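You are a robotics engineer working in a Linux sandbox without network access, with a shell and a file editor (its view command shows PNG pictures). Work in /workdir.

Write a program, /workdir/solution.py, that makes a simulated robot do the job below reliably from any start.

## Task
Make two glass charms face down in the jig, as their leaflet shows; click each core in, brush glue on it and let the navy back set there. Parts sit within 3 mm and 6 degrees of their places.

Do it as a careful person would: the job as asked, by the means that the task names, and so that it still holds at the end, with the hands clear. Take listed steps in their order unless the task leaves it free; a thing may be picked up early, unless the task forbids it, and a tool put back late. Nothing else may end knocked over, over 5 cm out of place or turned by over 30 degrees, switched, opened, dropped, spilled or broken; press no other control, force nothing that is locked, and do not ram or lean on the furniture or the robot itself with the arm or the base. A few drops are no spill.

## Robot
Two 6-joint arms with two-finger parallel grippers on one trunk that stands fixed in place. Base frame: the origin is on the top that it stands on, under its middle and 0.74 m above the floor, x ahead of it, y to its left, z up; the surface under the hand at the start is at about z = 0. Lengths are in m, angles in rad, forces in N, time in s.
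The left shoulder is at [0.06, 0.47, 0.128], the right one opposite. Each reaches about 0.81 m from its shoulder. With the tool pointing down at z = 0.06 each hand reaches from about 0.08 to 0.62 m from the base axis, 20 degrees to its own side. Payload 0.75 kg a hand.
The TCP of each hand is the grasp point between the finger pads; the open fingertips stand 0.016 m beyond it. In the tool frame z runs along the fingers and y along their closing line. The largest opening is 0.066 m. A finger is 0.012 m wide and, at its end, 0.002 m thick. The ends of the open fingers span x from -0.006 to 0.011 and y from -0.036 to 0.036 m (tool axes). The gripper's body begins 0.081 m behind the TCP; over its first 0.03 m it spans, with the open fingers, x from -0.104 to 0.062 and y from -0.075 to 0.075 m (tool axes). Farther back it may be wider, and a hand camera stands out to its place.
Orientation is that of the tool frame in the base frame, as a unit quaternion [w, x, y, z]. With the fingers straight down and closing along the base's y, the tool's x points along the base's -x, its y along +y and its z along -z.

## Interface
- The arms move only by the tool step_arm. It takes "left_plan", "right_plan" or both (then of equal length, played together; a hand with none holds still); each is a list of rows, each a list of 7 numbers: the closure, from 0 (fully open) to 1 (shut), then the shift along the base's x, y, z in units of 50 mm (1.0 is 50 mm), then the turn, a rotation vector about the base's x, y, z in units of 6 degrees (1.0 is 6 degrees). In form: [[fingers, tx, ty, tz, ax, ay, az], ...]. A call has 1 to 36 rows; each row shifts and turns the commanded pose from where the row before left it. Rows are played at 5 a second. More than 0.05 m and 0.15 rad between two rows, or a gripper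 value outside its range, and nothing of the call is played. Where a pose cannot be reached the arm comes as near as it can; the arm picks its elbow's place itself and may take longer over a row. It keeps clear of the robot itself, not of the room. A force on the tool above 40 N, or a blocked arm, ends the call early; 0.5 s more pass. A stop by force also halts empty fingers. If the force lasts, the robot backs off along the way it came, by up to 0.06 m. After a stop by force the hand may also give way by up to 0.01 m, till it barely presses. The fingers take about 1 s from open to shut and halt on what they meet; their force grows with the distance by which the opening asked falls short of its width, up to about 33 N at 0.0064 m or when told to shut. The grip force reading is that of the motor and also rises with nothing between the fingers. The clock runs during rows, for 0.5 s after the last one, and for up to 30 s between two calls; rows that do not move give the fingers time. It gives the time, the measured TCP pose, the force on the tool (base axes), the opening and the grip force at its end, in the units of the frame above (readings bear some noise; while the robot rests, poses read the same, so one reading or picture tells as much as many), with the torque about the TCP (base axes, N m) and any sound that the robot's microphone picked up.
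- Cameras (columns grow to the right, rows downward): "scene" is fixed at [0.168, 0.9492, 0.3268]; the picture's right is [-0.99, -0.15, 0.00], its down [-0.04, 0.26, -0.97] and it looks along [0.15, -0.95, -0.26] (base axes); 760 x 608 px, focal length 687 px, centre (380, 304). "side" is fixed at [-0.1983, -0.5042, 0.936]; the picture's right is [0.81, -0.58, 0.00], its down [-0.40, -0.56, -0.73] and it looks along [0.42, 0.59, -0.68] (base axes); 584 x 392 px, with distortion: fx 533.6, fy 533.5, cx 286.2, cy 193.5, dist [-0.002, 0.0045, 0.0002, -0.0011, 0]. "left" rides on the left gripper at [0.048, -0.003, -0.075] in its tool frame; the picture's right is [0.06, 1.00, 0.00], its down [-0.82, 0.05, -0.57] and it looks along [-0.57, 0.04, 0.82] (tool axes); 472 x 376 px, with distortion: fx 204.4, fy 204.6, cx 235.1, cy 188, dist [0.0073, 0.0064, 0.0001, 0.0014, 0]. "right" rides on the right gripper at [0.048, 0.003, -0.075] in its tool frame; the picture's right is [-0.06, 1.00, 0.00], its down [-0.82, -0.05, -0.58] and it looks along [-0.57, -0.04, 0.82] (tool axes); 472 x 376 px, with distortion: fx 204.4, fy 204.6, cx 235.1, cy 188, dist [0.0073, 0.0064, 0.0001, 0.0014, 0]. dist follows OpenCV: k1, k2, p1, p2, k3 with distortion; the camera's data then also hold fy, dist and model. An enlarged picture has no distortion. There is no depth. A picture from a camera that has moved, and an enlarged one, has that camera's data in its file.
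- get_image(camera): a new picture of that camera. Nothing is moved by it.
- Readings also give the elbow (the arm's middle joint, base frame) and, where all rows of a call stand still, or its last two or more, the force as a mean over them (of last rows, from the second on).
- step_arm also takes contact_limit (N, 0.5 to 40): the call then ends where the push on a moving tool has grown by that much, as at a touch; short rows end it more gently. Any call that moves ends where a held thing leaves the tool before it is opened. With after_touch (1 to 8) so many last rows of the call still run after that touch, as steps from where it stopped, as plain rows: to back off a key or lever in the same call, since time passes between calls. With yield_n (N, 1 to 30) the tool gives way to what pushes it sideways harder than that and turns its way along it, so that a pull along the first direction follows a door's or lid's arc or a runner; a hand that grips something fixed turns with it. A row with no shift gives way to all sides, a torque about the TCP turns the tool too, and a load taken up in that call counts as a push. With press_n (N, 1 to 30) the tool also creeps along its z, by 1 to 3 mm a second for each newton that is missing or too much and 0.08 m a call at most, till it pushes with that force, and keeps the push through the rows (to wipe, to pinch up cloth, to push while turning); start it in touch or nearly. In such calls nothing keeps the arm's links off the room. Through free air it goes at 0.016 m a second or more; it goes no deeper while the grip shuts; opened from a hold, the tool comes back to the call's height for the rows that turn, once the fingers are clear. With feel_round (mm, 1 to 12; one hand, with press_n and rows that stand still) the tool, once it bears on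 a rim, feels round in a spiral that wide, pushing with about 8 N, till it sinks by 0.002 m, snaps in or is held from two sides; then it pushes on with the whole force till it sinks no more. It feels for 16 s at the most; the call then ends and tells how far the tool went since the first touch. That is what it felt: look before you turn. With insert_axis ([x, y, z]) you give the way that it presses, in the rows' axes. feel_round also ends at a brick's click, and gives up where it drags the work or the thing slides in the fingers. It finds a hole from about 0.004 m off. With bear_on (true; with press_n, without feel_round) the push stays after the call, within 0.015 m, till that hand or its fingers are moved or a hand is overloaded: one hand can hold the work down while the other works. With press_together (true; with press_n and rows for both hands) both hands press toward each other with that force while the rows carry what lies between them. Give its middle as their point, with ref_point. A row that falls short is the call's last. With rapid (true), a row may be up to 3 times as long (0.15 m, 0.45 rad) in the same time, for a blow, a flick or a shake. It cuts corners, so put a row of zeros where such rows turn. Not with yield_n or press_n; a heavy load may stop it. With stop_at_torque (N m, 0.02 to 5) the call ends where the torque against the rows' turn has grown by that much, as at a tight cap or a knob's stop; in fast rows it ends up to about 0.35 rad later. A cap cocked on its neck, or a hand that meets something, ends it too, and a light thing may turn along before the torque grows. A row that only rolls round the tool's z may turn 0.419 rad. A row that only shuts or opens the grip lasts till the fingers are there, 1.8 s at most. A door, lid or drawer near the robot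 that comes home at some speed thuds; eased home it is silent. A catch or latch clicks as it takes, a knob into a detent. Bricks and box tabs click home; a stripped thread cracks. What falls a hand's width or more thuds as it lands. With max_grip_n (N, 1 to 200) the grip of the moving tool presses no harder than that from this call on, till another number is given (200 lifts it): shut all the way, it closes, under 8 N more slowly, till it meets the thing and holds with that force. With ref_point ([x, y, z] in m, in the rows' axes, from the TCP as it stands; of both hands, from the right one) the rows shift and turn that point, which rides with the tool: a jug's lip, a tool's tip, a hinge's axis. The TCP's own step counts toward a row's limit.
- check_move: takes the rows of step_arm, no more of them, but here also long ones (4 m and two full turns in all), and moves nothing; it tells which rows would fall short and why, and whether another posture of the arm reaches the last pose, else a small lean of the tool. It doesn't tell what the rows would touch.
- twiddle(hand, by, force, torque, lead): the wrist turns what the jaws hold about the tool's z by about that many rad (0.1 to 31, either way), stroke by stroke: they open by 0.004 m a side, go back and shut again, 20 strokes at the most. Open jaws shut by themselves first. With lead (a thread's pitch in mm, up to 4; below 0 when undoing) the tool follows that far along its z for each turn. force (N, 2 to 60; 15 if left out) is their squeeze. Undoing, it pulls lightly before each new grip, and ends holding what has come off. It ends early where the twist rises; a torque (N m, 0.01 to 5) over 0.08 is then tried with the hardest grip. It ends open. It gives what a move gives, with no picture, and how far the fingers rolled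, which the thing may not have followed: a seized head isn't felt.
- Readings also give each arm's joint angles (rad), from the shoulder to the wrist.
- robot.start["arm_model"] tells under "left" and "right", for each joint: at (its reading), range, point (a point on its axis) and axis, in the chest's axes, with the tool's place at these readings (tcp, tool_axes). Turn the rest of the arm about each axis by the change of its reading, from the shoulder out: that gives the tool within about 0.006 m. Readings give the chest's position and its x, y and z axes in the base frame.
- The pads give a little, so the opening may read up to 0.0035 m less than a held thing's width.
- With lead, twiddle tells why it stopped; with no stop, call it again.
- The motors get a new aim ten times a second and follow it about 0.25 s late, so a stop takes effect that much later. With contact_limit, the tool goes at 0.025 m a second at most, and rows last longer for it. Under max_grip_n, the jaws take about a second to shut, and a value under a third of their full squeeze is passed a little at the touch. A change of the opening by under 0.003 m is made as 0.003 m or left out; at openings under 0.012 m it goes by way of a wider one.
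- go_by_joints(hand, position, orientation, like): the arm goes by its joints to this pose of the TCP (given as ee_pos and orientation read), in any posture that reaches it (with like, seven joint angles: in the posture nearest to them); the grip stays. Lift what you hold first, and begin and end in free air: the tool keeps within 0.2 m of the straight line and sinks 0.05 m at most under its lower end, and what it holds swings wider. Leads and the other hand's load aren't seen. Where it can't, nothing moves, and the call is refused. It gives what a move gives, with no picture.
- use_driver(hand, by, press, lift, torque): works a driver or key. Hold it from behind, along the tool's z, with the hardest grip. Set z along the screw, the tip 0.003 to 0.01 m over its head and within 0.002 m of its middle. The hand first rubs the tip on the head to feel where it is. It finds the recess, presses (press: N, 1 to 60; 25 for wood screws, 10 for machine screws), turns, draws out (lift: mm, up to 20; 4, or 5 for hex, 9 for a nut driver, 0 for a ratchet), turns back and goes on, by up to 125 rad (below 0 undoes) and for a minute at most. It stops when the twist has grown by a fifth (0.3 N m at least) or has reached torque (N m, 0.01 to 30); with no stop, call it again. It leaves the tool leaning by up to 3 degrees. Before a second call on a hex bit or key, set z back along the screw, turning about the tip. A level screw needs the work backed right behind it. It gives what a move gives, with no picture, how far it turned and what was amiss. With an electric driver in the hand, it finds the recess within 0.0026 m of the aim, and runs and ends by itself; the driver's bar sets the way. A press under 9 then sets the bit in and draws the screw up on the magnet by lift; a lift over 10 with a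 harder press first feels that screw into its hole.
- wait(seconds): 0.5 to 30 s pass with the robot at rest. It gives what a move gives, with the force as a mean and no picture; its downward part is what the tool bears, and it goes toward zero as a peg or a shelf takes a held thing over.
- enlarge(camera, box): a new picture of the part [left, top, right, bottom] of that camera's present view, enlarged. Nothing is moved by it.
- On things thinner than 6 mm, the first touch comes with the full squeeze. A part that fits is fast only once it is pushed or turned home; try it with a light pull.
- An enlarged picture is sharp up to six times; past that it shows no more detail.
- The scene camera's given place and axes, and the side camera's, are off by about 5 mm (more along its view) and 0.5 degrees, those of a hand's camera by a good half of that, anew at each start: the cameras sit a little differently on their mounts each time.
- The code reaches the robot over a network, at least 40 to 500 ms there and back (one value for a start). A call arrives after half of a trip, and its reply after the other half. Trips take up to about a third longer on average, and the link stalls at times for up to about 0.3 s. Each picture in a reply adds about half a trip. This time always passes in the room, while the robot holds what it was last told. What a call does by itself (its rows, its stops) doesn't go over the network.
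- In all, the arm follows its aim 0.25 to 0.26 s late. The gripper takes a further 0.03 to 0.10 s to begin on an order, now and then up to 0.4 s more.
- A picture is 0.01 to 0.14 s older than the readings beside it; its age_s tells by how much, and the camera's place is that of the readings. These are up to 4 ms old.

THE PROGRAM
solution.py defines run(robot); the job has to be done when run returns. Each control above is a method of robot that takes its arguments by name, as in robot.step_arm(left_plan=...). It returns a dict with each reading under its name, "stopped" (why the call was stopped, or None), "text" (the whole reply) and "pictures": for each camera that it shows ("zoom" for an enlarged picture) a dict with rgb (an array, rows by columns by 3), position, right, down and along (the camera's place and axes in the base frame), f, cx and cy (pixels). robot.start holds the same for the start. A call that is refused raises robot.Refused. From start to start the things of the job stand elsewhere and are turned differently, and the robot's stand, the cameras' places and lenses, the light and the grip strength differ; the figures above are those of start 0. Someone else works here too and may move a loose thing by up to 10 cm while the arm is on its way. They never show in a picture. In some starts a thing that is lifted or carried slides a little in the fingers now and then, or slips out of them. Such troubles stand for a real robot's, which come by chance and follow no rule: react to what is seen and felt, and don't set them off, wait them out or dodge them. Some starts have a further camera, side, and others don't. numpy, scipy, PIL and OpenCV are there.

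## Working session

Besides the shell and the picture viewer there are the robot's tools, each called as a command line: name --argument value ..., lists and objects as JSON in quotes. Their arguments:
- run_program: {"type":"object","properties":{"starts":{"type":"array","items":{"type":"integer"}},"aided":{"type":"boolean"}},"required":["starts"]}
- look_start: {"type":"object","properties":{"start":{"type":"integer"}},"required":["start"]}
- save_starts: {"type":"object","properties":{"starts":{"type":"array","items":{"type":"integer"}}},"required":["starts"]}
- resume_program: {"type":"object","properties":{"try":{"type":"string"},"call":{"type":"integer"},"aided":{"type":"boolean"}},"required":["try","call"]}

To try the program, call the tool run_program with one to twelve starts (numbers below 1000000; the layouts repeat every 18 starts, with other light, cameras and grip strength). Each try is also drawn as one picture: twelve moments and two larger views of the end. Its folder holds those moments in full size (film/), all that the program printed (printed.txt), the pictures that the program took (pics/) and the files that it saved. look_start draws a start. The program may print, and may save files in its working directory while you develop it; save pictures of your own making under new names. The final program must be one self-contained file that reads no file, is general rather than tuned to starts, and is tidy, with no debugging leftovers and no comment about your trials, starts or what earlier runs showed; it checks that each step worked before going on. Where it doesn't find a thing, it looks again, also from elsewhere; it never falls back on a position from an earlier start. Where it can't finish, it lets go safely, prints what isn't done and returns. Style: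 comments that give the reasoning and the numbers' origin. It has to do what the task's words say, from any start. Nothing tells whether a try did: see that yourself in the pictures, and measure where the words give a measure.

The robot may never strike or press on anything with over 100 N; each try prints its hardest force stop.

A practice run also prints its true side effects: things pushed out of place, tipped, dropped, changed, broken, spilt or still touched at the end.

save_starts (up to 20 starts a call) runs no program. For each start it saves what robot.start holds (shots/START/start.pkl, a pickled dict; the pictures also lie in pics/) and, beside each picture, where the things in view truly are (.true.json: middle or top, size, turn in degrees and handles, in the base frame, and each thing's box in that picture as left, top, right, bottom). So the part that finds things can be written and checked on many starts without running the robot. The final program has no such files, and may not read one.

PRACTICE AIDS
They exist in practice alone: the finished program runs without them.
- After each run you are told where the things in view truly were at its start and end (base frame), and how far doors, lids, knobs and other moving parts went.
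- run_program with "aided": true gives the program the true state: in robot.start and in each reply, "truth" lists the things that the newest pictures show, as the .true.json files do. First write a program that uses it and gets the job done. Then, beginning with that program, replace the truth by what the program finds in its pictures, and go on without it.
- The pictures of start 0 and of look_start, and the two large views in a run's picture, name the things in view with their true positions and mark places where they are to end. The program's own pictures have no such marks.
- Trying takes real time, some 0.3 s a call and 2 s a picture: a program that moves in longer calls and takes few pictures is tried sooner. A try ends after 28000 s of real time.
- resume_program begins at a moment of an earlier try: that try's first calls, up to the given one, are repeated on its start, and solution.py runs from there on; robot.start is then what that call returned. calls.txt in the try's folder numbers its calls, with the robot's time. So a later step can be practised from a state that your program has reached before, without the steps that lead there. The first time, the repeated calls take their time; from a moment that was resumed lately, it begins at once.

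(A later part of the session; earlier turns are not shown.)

```bash
cd /workdir && cat src/70_job.py | head -520
```

```text
# ---------------------------------------------------------------- the job

class Grasp:
    """How a part is taken: the tool's pose in the part's frame, and the opening to come with.

    The pads' lowest corner reaches `depth` below the part's top.
    """

    def __init__(self, part, yaw, lean, depth, gap):
        R, over = pointing(yaw, lean), max(depth - part.height / 2, min(depth, 2 * MM) / 2)
        self.point, self.gap = grip_point(lean, over), gap
        self.tool = Pose(R, (part.height - depth + over) * Z - R @ self.point)


def ground(part, pose):
    """The place under a loose part, on the top that its lowest point rests on: a board's or the table's."""
    return np.r_[pose.p[:2], BOARD_TOP * (pose.p[2] - part.radius * np.sin(pose.slant) > BOARD_TOP / 2)]


class Job(Bench):
    """The leaflet's steps."""
    TRIES = 6

    def __init__(self, robot):
        super().__init__(robot)
        self.held = None          # the held part with its side, and its pose in the tool frame
        self.taken_at = None      # the hand's pose when it took what it holds
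        self.let_go_at = None     # where the last part left the fingers

    def steps(self):
        """Each step is done for both charms before the next, as on the leaflet."""
        steps = [("finding the things", self.prepare)]
        for part in (BEZEL, GLASS, PICTURE, CORE, BACK):
            if part is BACK:
                steps += [(f"gluing the {SIDE_NAMES[side]} core", self.glue, side) for side in SIDES]
                steps.append(("putting the brush back", self.return_brush))
            for side in SIDES:
                steps.append((f"laying the {SIDE_NAMES[side]} {part.name}", self.add, part, side))
                if part is CORE:
                    steps.append((f"clicking the {SIDE_NAMES[side]} core in", self.click, side))
        return steps + [("letting the glue set", self.let_set)]

    def persist(self, step, *arguments):
        """Does a step; after a trouble it finds its bearings again and starts the step anew."""
        trouble = None
        for _ in range(self.TRIES):
            try:
                if trouble:
                    self.recover(trouble)
                return step(*arguments)
            except Lost:
                raise
            except Trouble as error:
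                trouble = error
                print(f"Trouble: {trouble}.")
                note("trouble", self)  # dev
                if isinstance(trouble, Dropped):
                    self.brush = None
                    if self.held:
                        self.note_release()
        raise trouble

    def note_release(self):
        """What has left the fingers near its nest counts as laid till a look shows otherwise."""
        (part, side), held = self.held
        pose, self.held = self.arm.hand @ held, None
        self.let_go_at = flat(*pose.p[:2], 0, pose.yaw)
        if np.linalg.norm((pose.p - self.nest(side).p)[:2]) < 0.07:
            self.stacks[side].append(part)
            self.unsure.discard((part, side))
        else:
            self.lying[part, side] = self.let_go_at

    def recover(self, trouble):
        if not (self.held or self.brush) and self.arm.closure == 1:
            self.arm.open(min(self.arm.gap + 8 * MM, self.arm.OPEN), 1)
        if self.arm.hand.p[2] < 0.07:
            self.arm.rise(HOVER)
        if isinstance(trouble, Missing):
            self.find_boards_again()

    # -------- taking a part

    def choose(self, part, side, pose):
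        """The easiest grasp that works both where the part lies and over its nest, or None."""
        here, there = self.obstacles(but=(part, side)), self.obstacles(but=(part, side))
        if clearance(here, (pose @ part.points) + 2 * MM * Z) < 0.5 * MM:
            return None     # it lies under something
        depths, spare_height = [part.height / 2 + 2 * MM], 0
        if part is BEZEL:
            here.append(Block(pose @ flat(31 * MM, 0, 0), (5, 0), 7, 8))    # its tab
            depths = [5 * MM, 3.5 * MM]
        elif part is CORE:
            # It is thick enough to be pinched off a bare top, with the fingertips nearly touching that.
            depths, spare_height = depths + [2.2 * MM], 1.5 * MM
        width, nest = 2 * part.radius, self.nest(side)
        for elbow in (0.9, 0.7):
            for level_depth in depths:
                for yaw, lean in self.orientations(nest.p):
                    # Leaning pads end in a corner, off which a thin disc would roll.
                    depth = level_depth + 4 * MM * abs(np.sin(lean)) * (part is not BEZEL)
                    place = nest.shifted((2 * MM if part is BEZEL else BEZEL_HEIGHT + 1 * MM + depth - part.height) * Z)
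                    for spare in (13 * MM, 7 * MM):
                        grasp = Grasp(part, yaw - nest.yaw, lean, depth, width + spare)
                        if (self.possible(pose.shifted(spare_height * Z) @ grasp.tool, grasp.gap, here, 1.5 * MM, elbow)
                                and self.possible(place @ grasp.tool, width + 6 * MM, there, 0.7 * MM, elbow)):
                            return grasp
        return None

    def fingertip_pose(self, places, obstacles, margin):
        """An orientation in which the shut fingers can get to all these places, or None."""
        for yaw, lean in self.orientations(places[0]):
            R = pointing(yaw, lean)
            tip = grip_point(lean, 0) if lean else FINGERTIPS
            if all(self.possible(Pose(R, place - R @ tip), 0, obstacles, margin) for place in places):
                return R, tip
        return None

    def pull_clear(self, side):
        """Draws a bezel that can't be taken where it lies to a free place, with a fingertip inside it."""
        arm, pose = self.arm, self.lying[BEZEL, side]
        fixtures, obstacles = self.fixtures(), self.obstacles(but=(BEZEL, side))
        start, ring = ground(BEZEL, pose), BEZEL_RADIUS * spokes(24)
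        pulls = []
        for distance in np.arange(25, 101, 15) * MM:
            for direction in spokes(32):
                end = flat(*(start + distance * direction), pose.yaw)
                swept = np.linspace(start + 5 * MM * direction, end.p, 8)[:, None] + ring + 10 * MM * Z
                # The round bezel slides off what it only grazes. It has to end on the same level.
                graze = max(1 * MM - clearance(fixtures, swept), 0)
                if (graze < 4 * MM and clearance(obstacles, end @ (BEZEL.points * [1.1, 1.1, 0.5] + 4 * MM * Z)) > 2 * MM
                        and max(clearance(fixtures, point) for point in end @ (0.6 * ring[::3])) < 1 * MM):
                    pulls.append((distance + 15 * graze, distance, direction, end))
        for _, distance, direction, end in sorted(pulls, key=lambda pull: pull[0]):
            # The fingers cross the bezel's hole before they meet its wall, at half its height.
            way = np.linspace(start, end.p + 14 * MM * direction, int(distance / (7 * MM)) + 3) + 4 * MM * Z
            tool = self.fingertip_pose(way, obstacles, 1.5 * MM)
            if tool is None or self.choose(BEZEL, side, end) is None:
                continue
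            R, tip = tool
            print("  pull", distance, direction, "lean", round(180 - Pose(R).slant / DEG))  # dev
            arm.shut(10)
            self.hover(Pose(R, way[0] + HOVER * Z - R @ tip))
            arm.settle(tip, way[0], np.array([3, 3, 1]) * MM)
            self.unsure.add((BEZEL, side))
            # Short legs, each from where the last one truly ended, keep the fingertips off the ground.
            for place in way[1:]:
                arm.shift((place - arm.hand @ tip, 3))
                print("   at", (arm.hand @ tip - place) * 1e3)  # dev
            reached = arm.hand @ tip - 14 * MM * direction
            print("  pulled", (arm.hand @ tip - way[-1]) * 1e3)  # dev
            self.lying[BEZEL, side] = flat(*reached[:2], start[2], pose.yaw)
            arm.shift((-8 * MM * direction, 2))
            arm.rise(HOVER)
            return self.find_boards_again()     # a board is easily drawn along
        raise Lost(f"the {SIDE_NAMES[side]} bezel can't be reached")

    def slide(self, start, way, twist=0, obstacles=None):
        """Sets both fingertips lightly on a disc's top, leads it through these shifts and turns it.

        Returns the shift that was made.
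        """
        arm, start = self.arm, start + 3 * MM * Z
        tool = self.fingertip_pose([start, *(start + way)], obstacles or self.obstacles(), 1 * MM)
        if tool is None:
            raise Lost("there is no room to slide a disc")
        R, tip = tool
        arm.open(18 * MM, 4)
        self.hover(Pose(R, start + 20 * MM * Z - R @ tip))
        arm.settle(tip, start, np.ones(3) * 1.2 * MM)
        arm.shift((np.zeros(3), 8), press_n=3)
        first = arm.hand
        print("  slide from", (arm.hand @ tip - start) * 1e3, "by", way[-1] * 1e3, round(twist / DEG))  # dev
        # The joints first give by some millimetres, so it goes on till the readings show the move.
        for by, share in [(by, 1) for by in way[:-1]] + [(way[-1], 0.8)] * 8:
            left = (by - (arm.hand @ tip - first @ tip)) * [1, 1, 0]
            angle = twist - turn_between(first.R, arm.hand.R)[2]
            if left @ unit(by) > 0.7 * MM or np.linalg.norm(left) > 2 * MM or (twist and abs(angle) > 1 * DEG):
                shares = np.linspace(0, share, 5 + int(np.linalg.norm(left) / 0.01 + abs(angle) / 0.1))
                arm.play([flat(*(s * left), s * angle) for s in shares], press_n=3)
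                print("   slid", (arm.hand @ tip - first @ tip - by) * 1e3, round(turn_between(first.R, arm.hand.R)[2] / DEG, 1))  # dev
        moved = (arm.hand @ tip - first @ tip) * [1, 1, 0]
        arm.rise(HOVER)
        return moved

    def sight(self, part, side, tool, width=0.08, doubt=spread(2.5, 0.7, 0.7)):
        """Hovers over the tool's pose for a part and looks where the part lies exactly."""
        guess = self.lying[part, side]
        if self.arm.closure:
            self.arm.open(rows=2)
        self.hover(tool.shifted(HOVER * Z))
        view = self.arm.look(guess.p, width)
        fit = Fit([view], part.outline, guess, doubt)
        note("fits", fit)  # dev
        print(part.name, side, (fit.pose.p - guess.p) * 1e3, round(fit.support, 2), "yaw", round(np.arctan2(-tool.R[0, 1], tool.R[1, 1]) / DEG), "lean", round(-np.arcsin(tool.R[2, 0]) / DEG))  # dev
        self.unsure.add((part, side))
        if fit.support < 0.68:
            raise Trouble(f"the {SIDE_NAMES[side]} {part.name} isn't where it was")
        self.lying[part, side] = fit.pose
        return view, fit.pose

    def grip(self, part, side, narrower=0):
        """Shuts the fingers on a part and lifts it. The pads give by about 1 mm."""
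        arm = self.arm
        arm.shut(part.force)
        if not -3 * MM - narrower < arm.gap - 2 * part.radius < 1 * MM:
            raise Trouble(f"the fingers didn't close on the {part.name}")
        held = arm.hand.inverse() @ self.lying.pop((part, side))
        held.p[1] = 0       # the fingers centre it
        self.held, self.taken_at = ((part, side), held), arm.hand
        arm.rise(HOVER)

    def fetch(self, part, side):
        for _ in range(3):
            if (part, side) in self.unsure:
                self.search(part, side)
            grasp = self.choose(part, side, self.lying[part, side])
            if grasp:
                break
            if part is not BEZEL:
                return self.fetch_over_edge(part, side)
            self.pull_clear(side)
        else:
            raise Lost(f"the {SIDE_NAMES[side]} bezel can't be taken where it lies")
        view, pose = self.sight(part, side, self.lying[part, side] @ grasp.tool)
        if part is BACK and self.flowers is None:
            self.flowers = read_print(view, pose)
        self.arm.open(grasp.gap, 1)
        miss = self.arm.settle(grasp.point, pose @ grasp.tool @ grasp.point, np.array([1, 1, 0.6]) * MM)
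        note("pick", miss)  # dev
        self.grip(part, side)

    def fetch_over_edge(self, part, side):
        """A card can't be pinched off a bare top, so it is slid part way over the top's edge.

        With its middle 2.8 mm inside, the fingers pass just outside the edge and hold it some
        4 mm beside its widest place. From 7 mm on they would squeeze it out.
        """
        arm, key = self.arm, (part, side)
        pose, gap, inside = self.lying[key], 2 * part.radius + 9 * MM, 2.8 * MM
        start, pinch = ground(part, pose), Pose(pointing(np.pi, 0), np.array([-6.8, 0, -3]) * MM) @ Pose(p=-FINGERTIPS)
        ledges, obstacles = self.find_ledges(start), self.obstacles(but=key)
        # On a board it passes under the other discs; on the table it may have to shove a board aside.
        firm, beside_fingers = (self.fixtures(), obstacles) if start[2] else (self.fixed(), self.fixed())
        routes = Routes(start, part.radius, firm, obstacles)
        for ledge in sorted(ledges, key=lambda ledge: routes.effort(ledge @ (15 * MM * X))):
            over_nest = self.nest(side) @ flat(*ledge @ (inside * X), pose.yaw).inverse() @ ledge @ pinch
            if self.possible(ledge @ pinch, gap, obstacles, 0.3 * MM, 0.6) and arm.angles(over_nest) is not None:
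                break
        else:
            raise Lost(f"the {SIDE_NAMES[side]} {part.name} can't be taken where it lies")
        way = routes.way(ledge @ (15 * MM * X)) - start
        self.unsure.add(key)
        for attempt in range(5):
            # The fingertips press on the half that stays on the top.
            moved = self.slide(pose @ (part.height * Z) + 7 * MM * ledge.R[:, 0], way, 0, beside_fingers)
            self.lying[key] = flat(*(pose.p + moved)[:2], start[2], pose.yaw)
            if attempt == 0 and not start[2]:
                self.find_boards_again()
            view, pose = self.sight(part, side, (ledge @ pinch).shifted(10 * MM * ledge.R[:, 0]), 0.11, spread(5, 0.7, 0.3))
            edge = Fit([view], ledge_outline(BOARD_BORDER if start[2] else TABLE_BORDER), ledge @ Pose(p=(ledge.inverse() @ pose.p) * Y),
                       np.array([2 * MM, 1e-6, 1e-6, 1e-6, 1e-6, 1 * DEG]), ledge.R)
            note("fits", edge)  # dev
            if edge.support < 0.6:
                raise Trouble("the edge isn't seen clearly")
            ledge = edge.pose
            way = np.array([ledge @ (inside * X) - pose.p]) * [1, 1, 0]
            print("  edge", (ledge.inverse() @ pose.p) * 1e3, round(edge.support, 2))  # dev
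            if 0 < (ledge.inverse() @ pose.p)[0] < inside + 1 * MM:
                break
        else:
            raise Trouble(f"the {part.name} doesn't come to lie over the edge")
        self.lying[key] = flat(*pose.p[:2], start[2], pose.yaw)
        arm.open(gap, 1)
        miss = arm.settle(FINGERTIPS, ledge @ pinch @ FINGERTIPS + 5 * MM * Z, np.array([0.55, 0.55, 1]) * MM)
        arm.shift(((miss[2] - 4.5 * MM) * Z, 8))
        note("pick", miss)  # dev
        self.grip(part, side, 3 * MM)

    # -------- laying it

    def fit_held(self, view):
        """The held part's pose in a picture, or None. It can slide and rock between the pads, but not across them."""
        (part, side), held = self.held
        hand = self.arm.hand
        fit, wide = (Fit([view], part.outline, hand @ held, np.array(
            [slide * MM, 0.15 * MM, 0.7 * slide * MM, 0.3 * DEG, rock * DEG, 1e-6]), hand.R, part.contrast)
            for slide, rock in ((1.2, 2), (4, 10)))
        if wide.support > fit.support + 0.1:
            fit = wide
        new = hand.inverse() @ fit.pose
        note("held", (new.p - held.p), turn_between(held.R, new.R), fit.support)  # dev
        note("fits", fit)  # dev
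        if fit.support < 0.4:
            raise Trouble(f"the {part.name} isn't seen between the fingers")
        # What is seen through the glass can pass for its edge, so a poor fit isn't believed.
        if fit.support < (0.77 if part is GLASS else 0.65):
            return None
        self.held = ((part, side), new)
        return fit.pose

    def sight_nest(self, view, side):
        """Where a picture shows a nest, or the bezel on it. This takes out the arm's last errors."""
        jig = Fit([view], lambda eye: jig_outline(eye, not self.stacks[side]), self.jig, spread(0.8, 0.6, 0))
        if jig.support < 0.55:
            note("fits", jig)  # dev
            raise Trouble("the jig isn't seen clearly")
        nest = self.nest(side, jig.pose)
        if not self.stacks[side]:
            return nest
        bezel = Fit([view], rim_outline, nest, spread(0.6, 0, 0))
        note("nest", jig.pose.p - self.jig.p, jig.support, nest.inverse() @ bezel.pose.p, bezel.support)  # dev
        return bezel.pose

    def aim(self, part, side):
        """Hovers beside the nest, where one picture shows both it and the held part."""
        arm, nest = self.arm, self.nest(side)
        # Each further look has something else behind the part.
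        for beside in np.array([0, 15, -15]) * MM:
            tool = nest @ self.held[1].inverse()
            ahead = unit(tool.R[:, 0] * [-1, -1, 0])
            self.hover(tool.shifted(40 * MM * Z + 30 * MM * ahead + beside * np.cross(Z, ahead)))
            view = arm.look(nest @ (20 * MM * Z) + 12 * MM * ahead, 0.1)
            seen, place = self.fit_held(view), self.sight_nest(view, side)
            if seen is None:
                continue
            # A round thing can roll as the fingers close. A bezel's tab needs a wider picture.
            pose = self.find_turn(part, [arm.look(seen.p, 0.1) if part is BEZEL else view], seen) or seen
            if part is BEZEL: note("pic")  # dev
            if part in (BEZEL, BACK): print("  tab", round(wrap(pose.yaw - seen.yaw) / DEG))  # dev
            self.held = (self.held[0], arm.hand.inverse() @ pose)
            if np.linalg.norm(turn_between(pose.R, place.R)) < 3 * DEG:
                break
        return place

    def lay(self, part, side):
        arm, place = self.arm, self.aim(part, side)
        middle = self.held[1].p
        if part is BEZEL:
            # It is centred just over the pins and then lowered between them.
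            miss = arm.settle(middle, place.p + 6.5 * MM * Z, np.array([0.55, 0.55, 1]) * MM)
            arm.shift((-4 * MM * Z, 8))
        else:
            # The fingertips stay just over the bezel, whose mouth catches a disc within 1.1 mm.
            under = -((finger_points(arm.gap) - middle) @ arm.hand.R[2]).min()
            miss = arm.settle(middle, place.p + (BEZEL_HEIGHT + 1.8 * MM + max(under, 0)) * Z,
                              np.array([0.45, 0.45, 1]) * MM)
        note("lay", miss)  # dev
        arm.open(2 * part.radius + 7 * MM, 1)
        self.note_release()
        arm.rise(HOVER)

    def take_back(self, part, side, why):
        """Counts a part that was taken to be in place as a loose one again."""
        self.stacks[side].pop()
        self.lying[part, side] = self.let_go_at
        self.unsure.add((part, side))
        raise Trouble(f"the {SIDE_NAMES[side]} {part.name} {why}")

    def inspect_bezel(self, side):
        nest = self.nest(side)
        view = self.look_at(nest.p + 5 * MM * Z, 0.09)
        fit = Fit([view], BEZEL.outline, nest, spread(1.5, 1, 3))
        note("fits", fit)  # dev
        pose = self.find_turn(BEZEL, [view], fit.pose)
        note("inspect", "bezel", side, fit.pose.R, fit.pose.p, wrap((pose or nest).yaw - nest.yaw), fit.support)  # dev
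        print("   bezel at", (nest.inverse() @ fit.pose.p) * 1e3, round(fit.pose.slant / DEG))  # dev
        # Resting on a pin it would slant by 8 degrees.
        if fit.support < 0.65 or pose is None or pose.slant > 4.5 * DEG or np.linalg.norm(pose.p - nest.p) > 3 * MM:
            self.take_back(BEZEL, side, "isn't down between the pins")
        if abs(wrap(pose.yaw - nest.yaw)) > 3.5 * DEG:
            self.take_back(BEZEL, side, "lies askew")

    def inspect_disc(self, disc, side):
        """Looks whether a disc lies level in the bezel's middle; if not, draws it there."""
        view = self.look_at(self.nest(side).p + 5 * MM * Z, 0.09)
        bezel = self.sight_nest(view, side)
        pose = fit_in_bezel(view, disc, bezel)
        pose = pose and self.find_turn(disc, [view], pose)
        if pose is None:
            self.take_back(disc, side, "isn't in the bezel")
        off, twist = (pose.p - bezel.p) * [1, 1, 0], wrap(bezel.yaw - pose.yaw) * (disc is BACK)
        note("inspect", disc.name, side, bezel.R, bezel.p, twist, 0)  # dev
        print("   disc at", off * 1e3, round(pose.slant / DEG))  # dev
        # The bezel leaves the others 1.1 mm of play; the back lies on top and may be 3 mm off.
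        if pose.slant > 2 * DEG or np.linalg.norm(off) > (2.2 if disc is BACK else 1.3) * MM or abs(twist) > 4 * DEG:
            # One that hangs is drawn on against the far wall, so that it drops in.
            by = -off - 3.2 * MM * unit(off) * (disc is not BACK)
            self.slide(pose @ (disc.height * Z) + min(np.linalg.norm(by), 5 * MM) * unit(off) / 2 * (pose.slant > 2 * DEG), np.array([by]), twist)
            raise Trouble(f"the {SIDE_NAMES[side]} {disc.name} didn't lie right")

    def add(self, part, side):
        if part not in self.stacks[side]:
            if not self.held:
                self.fetch(part, side)
            self.lay(part, side)
        if part is BEZEL:
            self.inspect_bezel(side)
        else:
            self.inspect_disc(part, side)

    def click(self, side):
        """Presses the core's middle with the shut fingers, harder and harder, till it snaps in."""
        arm, top = self.arm, self.nest(side) @ ((CORE.seat + CORE.height) * Z)
        R, tip = self.fingertip_pose([top + 2 * MM * Z], self.obstacles(), 1 * MM)
        arm.shut(30)
        self.hover(Pose(R, top + 20 * MM * Z - R @ tip))
        arm.settle(tip, top + 2 * MM * Z, np.ones(3) * 1.5 * MM)
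        snaps = arm.snaps
        for force in (5, 10, 18, 24, 30):
            arm.shift((np.zeros(3), 5), press_n=force)
            if arm.snaps > snaps:
                break
        print("  click", force, (arm.hand @ tip - top) * 1e3)  # dev
        arm.shift((50 * MM * Z, 4))
        if arm.snaps == snaps:
            raise Trouble(f"the {SIDE_NAMES[side]} core didn't click")

    # -------- the glue

    def sight_holder(self, width):
        guess = self.boards[-1] @ BRUSH_ON_BOARD
        view = self.arm.look(guess @ (55 * MM * Z), width)
        holder = Fit([view], holder_outline, guess, spread(2.5, 0.5, 0.2))
        print("  holder", (holder.pose.p - guess.p) * 1e3, round(holder.support, 2))  # dev
        if holder.support < 0.55:
            note("fits", holder)  # dev
            raise Missing("the brush's holder isn't where it was")
        return view, holder.pose

    def sight_standing_brush(self):
        view, holder = self.sight_holder(0.135)
        brush = Fit([view], standing_brush_outline, holder, spread(0.7, 0.3, 2))
        note("fits", brush)  # dev
        print("  standing", round(brush.support, 2), round(brush.pose.slant / DEG))  # dev
        if brush.support < 0.55:
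            raise Trouble("the brush isn't in its holder")
        return brush.pose

    def take_brush(self):
        """The brush is held like a pen, at 30 degrees to the fingers, so that the camera sees its tip."""
        arm, holder = self.arm, self.boards[-1] @ BRUSH_ON_BOARD
        R = pointing(arm.outward(holder.p), 30 * DEG)
        point, ahead = np.array([3, 0, 4]) * MM, unit(R[:, 2] * [1, 1, 0])
        arm.open(50 * MM, 2)
        self.hover(Pose(R, holder @ (95 * MM * Z) - R @ point - 40 * MM * ahead))
        brush = self.sight_standing_brush()
        arm.shift((40 * MM * ahead, 4))
        arm.settle(point, brush @ (BRUSH_GRIP * Z), np.ones(3) * 1.5 * MM)
        arm.shut(20)
        if not -3 * MM < arm.gap - 2 * BRUSH_RADIUS < 1 * MM:
            raise Trouble("the fingers didn't close on the brush")
        self.brush, self.taken_at = arm.hand.inverse() @ brush, arm.hand
        self.brush.p[1] = 0
        arm.rise(50 * MM)

    def fit_brush(self, view):
        """Finds the held brush in a picture: it can slide along itself and rock between the pads."""
        hand, grip = self.arm.hand, Pose(p=BRUSH_GRIP * Z)
        guess = hand @ self.brush @ grip
        along = guess.R[:, 2]
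        across = unit(np.cross(hand.R[:, 1], along))
        axes = np.stack([across, np.cross(along, across), along], 1)
        for slide, rock in ((1.5, 2), (5, 8)):
            fit = Fit([view], lambda eye: held_brush_outline(grip @ eye).placed(grip.inverse()), guess,
                      np.array([0.3 * slide * MM, 0.15 * MM, slide * MM, 0.3 * DEG, rock * DEG, 1e-6]), axes)
            if fit.support > 0.7:
                break
        new = hand.inverse() @ fit.pose @ grip.inverse()
        print("  brush tip moved", (new @ (BRUSH_TIP * Z) - self.brush @ (BRUSH_TIP * Z)) * 1e3, round(fit.support, 2))  # dev
        note("fits", fit)  # dev
        if fit.support < 0.5:
            raise Trouble("the brush isn't seen between the fingers")
        self.brush = new

    def glue(self, side):
        """Three strokes across the core, well inside its edge; the glue shows as white on gold."""
        if self.brush is None:
            self.take_brush()
        arm, core = self.arm, self.nest(side) @ (BACK.seat * Z)
        heading = arm.outward(core)
        away, sideways, _ = turn(Z * heading).T
        R = pointing(heading, 27 * DEG)
        above = Pose(R, core + 22 * MM * Z - R @ (self.brush @ (BRUSH_TIP * Z)))
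        self.hover(above)
        before = arm.look(core + 18 * MM * Z, 0.11)
        self.fit_brush(before)
        tip, core = self.brush @ (BRUSH_TIP * Z), self.sight_nest(before, side) @ (BACK.seat * Z)
        # Sideways strokes take the first joint only, so the tip keeps its height.
        for offset, length in ((7.5, 13), (0, 19), (-7.5, 13)):
            # The glue takes from 3 mm away, so it begins before the stroke does, and the tip is
            # brought into line well above.
            start = core + (offset * away + (length / 2 - 2) * sideways) * MM
            arm.settle(tip, start + 13 * MM * Z, np.array([2.5, 2.5, 3]) * MM)
            miss = arm.settle(tip, start + 1 * MM * Z, np.array([2, 2, 1]) * MM)
            arm.shift((-length * MM * sideways, 10))
            note("stroke", miss, arm.hand @ tip - core)  # dev
            arm.rise(15 * MM)
        self.hover(above)
        after = arm.look(core + 18 * MM * Z, 0.11)
        note("pic")  # dev
        face = core + np.sqrt(np.linspace(0.02, 1, 30))[:, None, None] * 15 * MM * spokes(60)
        paler = tones_at(before, face)[0][..., 2] - tones_at(after, face)[0][..., 2] > 0.15
        print("  glued", round(paler.mean(), 2))  # dev
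        if paler.mean() < 0.05:
            raise Trouble(f"no glue is seen on the {SIDE_NAMES[side]} core")

    def return_brush(self):
        arm, holder = self.arm, self.boards[-1] @ BRUSH_ON_BOARD
        if self.brush:
            R = pointing(arm.outward(holder.p), 30 * DEG)
            for _ in range(3):
                upright = np.cross(R @ self.brush.R[:, 2], Z)
                R = turn(upright) @ R
                self.hover(Pose(R, holder @ ((HOLDER_TOP + 12 * MM) * Z) - R @ (self.brush @ (BRUSH_TIP * Z))))
                view, holder = self.sight_holder(0.14)
                self.fit_brush(view)
                if (arm.hand @ self.brush).slant < 4 * DEG:
```

```bash
cd /workdir && tail -n +520 src/70_job.py && cat src/60_bench.py
```

```text
                if (arm.hand @ self.brush).slant < 4 * DEG:
                    break
            # The thin end goes in freely; the handle's shoulder has 1.4 mm of play in the hole.
            shoulder = self.brush @ (40 * MM * Z)
            miss = arm.settle(shoulder, holder @ ((HOLDER_TOP + 4 * MM) * Z), np.array([0.8, 0.8, 2]) * MM)
            arm.shift(((miss[2] - 7 * MM) * Z, 10))
            arm.open(50 * MM, 1)
            self.brush = None
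            arm.shift((20 * MM * Z - 45 * MM * unit(arm.hand.R[:, 2] * [1, 1, 0]), 5))
        self.sight_standing_brush()

    def let_set(self):
        """The hand goes well clear and the glue gets 90 s, twice what it needs."""
        self.go(Pose(pointing(0, 0), self.jig.p + [-0.05, 0.05, 0.2]))
        for _ in range(3):
            self.robot.wait(seconds=30)


# ---------------------------------------------------------------- the bench

SIDES = (1, -1)     # the left and the right nest, each with its board
SIDE_NAMES = {1: "left", -1: "right"}
HOVER = 35 * MM


def note(*_): pass  # dev
class Bench:
    """The left arm, what it knows of the things on the table, and its ways between them."""

    def __init__(self, robot):
        self.robot, self.arm = robot, Arm(robot)
        self.jig, self.leaflet, self.boards = None, None, {}
        self.table_edge = flat(-1, 0, 0)                # it is looked for only if it is needed
        self.stacks = {side: [] for side in SIDES}      # what lies on each nest
        self.lying = {}                                 # (part, side): where it was last seen
        self.unsure = set()                             # those of them that need a close look
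        self.brush = None                               # its pose in the tool frame while it is held
        self.flowers = None                             # the print of a back that lay on its stand

    def nest(self, side, jig=None):
        return (jig or self.jig) @ flat(0, side * NEST_Y, NEST_TOP)

    def stand(self, disc, side):
        return self.boards[side] @ Pose(p=disc.place(side))

    def on_stand(self, disc, side):
        pose = self.lying.get((disc, side))
        return pose is not None and np.linalg.norm(pose.p - self.stand(disc, side).p) < 8 * MM

    def fixed(self):
        """What can't be moved, beginning with the table, the trunk with its foot, and the arm's own foot."""
        found = [Block(self.table_edge @ flat(1, 0, 0), (1000, 1000), 0, 0), Block(Pose(), (0, 0), 28, 1000),
                 Block(Pose(), (0, 0), 55, 85), Block(flat(*self.arm.chain.points[0][:2], 0), (0, 0), 70, 170)]
        if self.leaflet:
            found.append(Slope(self.leaflet))
        if self.jig:
            found += [Block(self.jig, (40, 80), 0, 12), Block(self.jig, (12, 104), 0, 7)]
            for side in SIDES:
                found.append(Block(self.nest(side), (0, 0), 30, 0))
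                found += [Block(self.nest(side).shifted(self.jig.R @ pin), (0, 0), 2, 6) for pin in PINS]
                if self.stacks[side]:
                    found.append(Block(self.nest(side), (0, 0), 21.5, 7.8))
        return found

    def fixtures(self):
        """All that stands on the table, but for the loose parts."""
        found = self.fixed()
        for side, board in self.boards.items():
            found.append(Block(board, (107.5, 70), 0, 8))
            found += [Block(self.stand(disc, side), (0, 0), 16.3 if disc is GLASS else 12, 0) for disc in DISCS]
            if side > 0:
                found.append(Block(board @ SAMPLE_ON_BOARD, (0, 0), 25, 25))
            else:
                found.append(Block(board @ BRUSH_ON_BOARD, (0, 0), 19, 46))
                if self.brush is None:
                    found.append(Block(board @ BRUSH_ON_BOARD, (0, 0), 12, 124))
        return found

    def obstacles(self, but=None):
        return self.fixtures() + [Block(pose, (0, 0), part.radius / MM, part.height / MM)
                                  for (part, side), pose in self.lying.items() if (part, side) != but]

    # -------- moving about

    def raised(self, pose, height):
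        """The angles for a pose lifted to a height, leaning outward as far as the reach needs, or None."""
        axis = unit(np.cross(pose.p - self.arm.chain.points[0], Z))
        for lean in np.arange(0, 41, 4) * DEG:
            q = self.arm.angles(Pose(turn(axis * lean) @ pose.R, (*pose.p[:2], max(height, pose.p[2]))))
            if q is not None:
                return q
        return None

    def go(self, goal):
        """Up, across and down to a pose in free air, over the lowest way that is clear."""
        arm, obstacles = self.arm, self.obstacles()
        points = np.vstack([finger_points(arm.gap), BODY_POINTS])
        if self.brush:
            points = np.vstack([points, self.brush @ (np.linspace(BRUSH_TIP, BRUSH_TOP, 12)[:, None] * Z)])
        start = arm.hand
        # Near the trunk or the leaflet the hand has no room to turn; then it does so closer to its shoulder.
        roomy = arm.chain.points[0] * [1, 1, 0] + [0.11, -0.22, 0]
        for detour in ([], [Pose(start.R, roomy), Pose(goal.R, roomy)]):
            for height in (0.06, 0.09, 0.13, 0.17, 0.21, 0.26):
                up = [arm.q] + [self.raised(start, z) for z in np.arange(height, start.p[2], -0.04)[::-1]]
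                down = [self.raised(goal, z) for z in [*np.arange(height, goal.p[2], -0.04), 0]]
                across = [up[-1]] + [self.raised(pose, height) for pose in detour] + [down[0]]
                if any(q is None for q in up + across + down):
                    continue
                room = [clearance(obstacles, arm.model.hand(q) @ points)
                        for a, b in zip(across, across[1:]) for q in np.linspace(a, b, 25)]
                # The arm trails and sags by up to 15 mm on its way.
                if min(room) > max(min(25 * MM, room[0] - 3 * MM, room[-1] - 3 * MM), 15 * MM):
                    return arm.follow(up + across[1:-1] + down)
        raise Trouble("there is no clear way")

    def hover(self, goal):
        """Comes to rest at a pose; a second short move takes out the first one's 2 degrees of lag."""
        arm, above = self.arm, goal.shifted(10 * MM * Z)
        if arm.angles(above) is None:
            raise Trouble("a place is out of reach")
        if np.linalg.norm(arm.hand.p - goal.p) > 0.04 or np.linalg.norm(turn_between(arm.hand.R, goal.R)) > 0.3:
            self.go(above)
        arm.follow([arm.q, arm.angles(above)])
        arm.come_down(goal.p - arm.hand.p)

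    def possible(self, goal, gap, obstacles, margin, elbow=0.7):
        """Whether the hand can come down to this pose, with the fingers clear by a margin."""
        if clearance(obstacles, goal @ finger_points(gap)) < margin or clearance(obstacles, goal @ BODY_POINTS) < 16 * MM:
            return False
        return (self.arm.angles(goal, elbow) is not None
                and self.arm.angles(goal.shifted((HOVER + 15 * MM) * Z)) is not None)

    def orientations(self, place, swing=0):
        """Headings and leans for the tool at a place, the easiest first."""
        heading = self.arm.outward(place) + swing * DEG
        options = sorted(((yaw, lean) for yaw in range(-180, 180, 15) for lean in range(-35, 46, 5)),
                         key=lambda o: abs(o[0]) / 40 + abs(o[1]) / 5)
        return [(heading + yaw * DEG, lean * DEG) for yaw, lean in options]

    def look_at(self, place, width, swing=0):
        """A picture of so wide a stretch, from as near and as straight above as there is room for."""
        arm, obstacles = self.arm, self.obstacles()
        if arm.closure:
            arm.open(rows=2)
        for distance in width / 2 + np.array([0, 0.04, 0.09]):
            for yaw, lean in self.orientations(place, swing):
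                R = pointing(yaw, lean)
                goal = Pose(R, place - R @ (FINGERTIPS + distance * Z))
                if (clearance(obstacles, goal @ np.vstack([finger_points(arm.OPEN), BODY_POINTS])) > 20 * MM
                        and arm.angles(goal, 0.75) is not None):
                    self.go(goal)
                    return arm.look(place, width)
        raise Trouble("there is no room to look at a place")

    # -------- getting to know the table

    def prepare(self):
        """Parks the right arm, learns the left arm's errors and finds the things."""
        right = read_pose(self.robot.start, "right").p
        if right[1] > -0.3:
            way = np.array([0.33, -0.40, 0.26]) - right
            rows = int(np.linalg.norm(way) / 0.03) + 1
            self.robot.step_arm(right_plan=[[0, *(way / rows / (50 * MM)).tolist(), 0, 0, 0]] * rows)
        self.arm.open(rows=1)
        views = self.survey()
        calibration = Calibration(self.arm.model)
        self.learn_at_jig(calibration, views)
        # The boards lie far apart, so they show how the arm's foot is tilted.
        things = {side: calibration.add_thing(self.find_board(views, side, DISCS)) for side in SIDES}
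        for view in views:
            for thing, outline in [(0, jig_outline)] + [(thing, board_outline) for thing in things.values()]:
                if np.linalg.norm(view.camera.p - calibration.pose(thing).p) < 0.45:
                    calibration.add_view(thing, view, outline, calibration.pose(thing), spread(2, 2, 0.7, 1))
        calibration.adjust(2, 2)
        # Edges are found to a few tenths of a pixel; a larger misfit means a wrong model.
        if calibration.adjust(0.3) > 0.3:
            raise Trouble("the pictures of the jig and the boards don't agree")
        self.jig = calibration.pose(0)
        self.boards = {side: calibration.pose(thing) for side, thing in things.items()}
        self.lying = {(disc, side): self.stand(disc, side) for disc in DISCS for side in SIDES}
        note("cal", calibration.x, self.jig.R, self.jig.p)  # dev
        self.find_leaflet(views)
        self.find_bezels(views)
        note("state", self)  # dev

    def survey(self):
        views = []
        for x, y, z, lean in SURVEY:
            self.go(Pose(pointing(0, lean * DEG), (x, y, z)))
            views.append(self.arm.look())
        return views

    def learn_at_jig(self, calibration, views):
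        arm = self.arm
        found = [Map([view], NEST_TOP, TOP_LOW, TOP_HIGH, 4 * MM).match(
            jig_drawing, 0.1, np.arange(-90, 90, 6) * DEG) for view in views]
        self.jig, score = max(found, key=lambda f: f[1])
        if score < 0.55:
            raise Trouble("the jig isn't in sight")
        calibration.add_thing(self.jig)
        for yaw, lean, distance in JIG_LOOKS:
            middle = self.jig @ (NEST_TOP * Z)
            camera = pointing(self.jig.yaw + yaw * DEG, lean * DEG) @ arm.model.mount.R
            goal = Pose(camera, middle - distance * camera[:, 2]) @ arm.model.mount.inverse()
            if arm.angles(goal) is None:
                continue
            self.go(goal)
            view = arm.look(middle, 0.2)
            guess, _ = Map([view], NEST_TOP, middle - 0.13, middle + 0.13, 1.5 * MM).match(
                jig_drawing, 0.1, self.jig.yaw + np.arange(-12, 13, 3) * DEG)
            if calibration.add_view(0, view, jig_outline, guess, spread(5, 5, 2, 2)):
                calibration.adjust(3, 2)
                self.jig = calibration.pose(0)
        if len(calibration.edges) < len(JIG_LOOKS) / 2:
            raise Trouble("the jig isn't seen well enough")
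        calibration.add_fingers(arm.look(arm.hand @ (5 * MM * Z), 0.075))

    def find_board(self, views, side, discs, where=lambda points: True):
        plan = Map(views, 8 * MM, TOP_LOW, TOP_HIGH, 3 * MM)
        board, score = plan.match(board_drawing(side, discs), 0.136, np.arange(-180, 180, 6) * DEG, where(plan.points))
        if score < 0.45:
            raise Trouble("a board isn't in sight")
        nearest = sorted(views, key=lambda view: np.linalg.norm(view.camera.p - board.p))[:3]
        return Fit(nearest, board_outline, board, spread(3, 0, 0, 2.5)).pose

    def find_boards_again(self):
        """Someone may have moved a board, with what lies on it."""
        views = self.survey()
        for side, old in self.boards.items():
            discs = [disc for disc in DISCS if self.on_stand(disc, side)]
            new = self.find_board(views, side, discs, lambda points: np.linalg.norm(points - old.p, axis=-1) < 0.15)
            # An emptied board looks the same when turned round.
            if abs(wrap(new.yaw - old.yaw)) > np.pi / 2:
                new = new @ flat(0, 0, 0, np.pi)
            print("board", side, (new.p - old.p) * 1e3, round(wrap(new.yaw - old.yaw) / DEG))  # dev
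            self.boards[side] = new
            for disc in discs:
                self.lying[disc, side] = self.stand(disc, side)

    def find_leaflet(self, views):
        self.leaflet, score = Map(views, 0, TOP_LOW, TOP_HIGH, 3 * MM).match(
            leaflet_drawing, 0.201, np.arange(-30, 31, 2) * DEG)
        if score < 0.5:
            raise Trouble("the leaflet isn't in sight")

    def find_ledges(self, place):
        """Poses on the edge of the top at a place, with their x axes pointing inward."""
        if place[2] > 0:
            board = min(self.boards.values(), key=lambda board: np.linalg.norm(board.p - place))
            return [board @ flat(0, 0, BOARD_TOP, quarter * np.pi / 2) @ flat(-out * MM, along * MM, 0)
                    for quarter, (out, half) in enumerate([(107.5, 70), (70, 107.5)] * 2)
                    for along in np.arange(35 - half, half - 34, 10)]
        # The table's near edge is free midway between the trunk and the arm's foot.
        middle = np.array([-0.06, self.arm.chain.points[0][1] / 2, 0])
        plan = Map([self.look_at(middle, 0.22)], 0, middle - [0.12, 0.09, 0], middle + [0.1, 0.09, 0], 1 * MM)
        note("pic")  # dev
        edge, score = plan.match(table_edge_drawing, 0.06, np.arange(-8, 9) * DEG,
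                                 np.abs(plan.points[..., 1] - middle[1]) < 2 * MM)
        print("  table edge", edge.p * 1e3, round(edge.yaw / DEG), round(score, 2))  # dev
        if score < 0.6:
            raise Trouble("the table's edge isn't in sight")
        self.table_edge = edge
        return [edge]

    def unclaimed(self, points, but, apart):
        """Which of these places lie before the leaflet and apart from the round things that are known."""
        known = [pose.p for key, pose in self.lying.items() if key != but]
        known += [self.nest(side).p for side in SIDES if self.stacks[side] or but is None]
        known += [self.boards[1] @ SAMPLE_ON_BOARD.p, self.boards[-1] @ BRUSH_ON_BOARD.p]
        free = (self.leaflet.inverse() @ points)[..., 0] < -15 * MM
        for place in known:
            free &= np.linalg.norm((points - place)[..., :2], axis=-1) > apart
        return free

    def find_bezels(self, views):
        """The two likeliest places; a close look will tell whether bezels lie there."""
        plan = Map(views, 5 * MM, TOP_LOW, TOP_HIGH, 1.5 * MM)
        where, found = self.unclaimed(plan.points, None, 22 * MM), []
        for _ in SIDES:
            found.append(plan.match(bezel_drawing, 0.029, [0], where)[0])
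            where &= np.linalg.norm(plan.points - found[-1].p, axis=-1) > 30 * MM
        for side, bezel in zip(SIDES, sorted(found, key=lambda bezel: -bezel.p[1])):
            self.lying[BEZEL, side] = bezel
            self.unsure.add((BEZEL, side))

    def find_turn(self, part, views, pose):
        """The pose turned as a bezel's tab or a back's print shows it, or None if they aren't seen.

        The other discs look the same however they are turned.
        """
        if part is BEZEL:
            pose, contrast = find_tab(views, pose)
            return pose if contrast > 0.2 else None
        if part is BACK and self.flowers is not None:
            pose, correlation = max((find_print(view, pose, self.flowers) for view in views), key=lambda f: f[1])
            print("  print", round(correlation, 2))  # dev
            return pose if correlation > 0.4 else None
        return pose

    def examine(self, part, side, place):
        """Looks at a place from two sides; notes the part's pose if it lies there."""
        views = [self.look_at(place * [1, 1, 0] + 10 * MM * Z, 0.11, swing) for swing in (30, -30)]
        fit = max((fit_resting([view], part, place) for view in views), key=lambda fit: fit.support)
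        note("fits", fit)  # dev
        print("  examine", part.name, fit.pose.p * 1e3, round(fit.pose.slant / DEG), round(fit.support, 2), np.array(features(fit.views[0], fit.pose, part.height)))  # dev
        # Where the turn can't be seen, it most likely is what it was.
        pose = self.find_turn(part, views, fit.pose @ flat(0, 0, 0, self.lying[part, side].yaw - fit.pose.yaw))
        if fit.support < 0.72 or pose is None or not self.unclaimed(pose.p, (part, side), 8 * MM):
            return False
        self.lying[part, side] = pose
        self.unsure.discard((part, side))
        return True

    def search(self, part, side):
        """Looks for a part where it was, then around there, then over the whole work top."""
        last = self.lying[part, side].p * [1, 1, 0]
        if self.examine(part, side, last):
            return
        self.find_boards_again()
        grid = [np.array([x, y, 0]) for x in (0.14, 0.27, 0.40) for y in np.arange(-0.12, 0.53, 0.128)]
        tried = []
        for middle in [self.lying[part, side].p * [1, 1, 0]] + sorted(grid, key=lambda p: np.linalg.norm(p - last)):
            view = self.look_at(middle, 0.22)
            note("pic")  # dev
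            plans = [Map([view], z, middle - 0.12, middle + 0.12, 0.7 * MM) for z in (3 * MM, 11 * MM, 20 * MM)]
            scores = np.stack([plan.rings(part.radius) for plan in plans])
            points = np.stack([plan.points for plan in plans])
            scores *= self.unclaimed(points, (part, side), 10 * MM)
            for _ in range(3):
                for place in tried:
                    scores *= np.linalg.norm((points - place)[..., :2], axis=-1) > 12 * MM
                print("  ring", points.reshape(-1, 3)[scores.argmax()] * 1e3, scores.max().round(2))  # dev
                if scores.max() < 0.5:
                    break
                tried.append(points.reshape(-1, 3)[scores.argmax()])
                if self.examine(part, side, tried[-1]):
                    return
        raise Lost(f"the {SIDE_NAMES[side]} {part.name} is nowhere to be seen")
```

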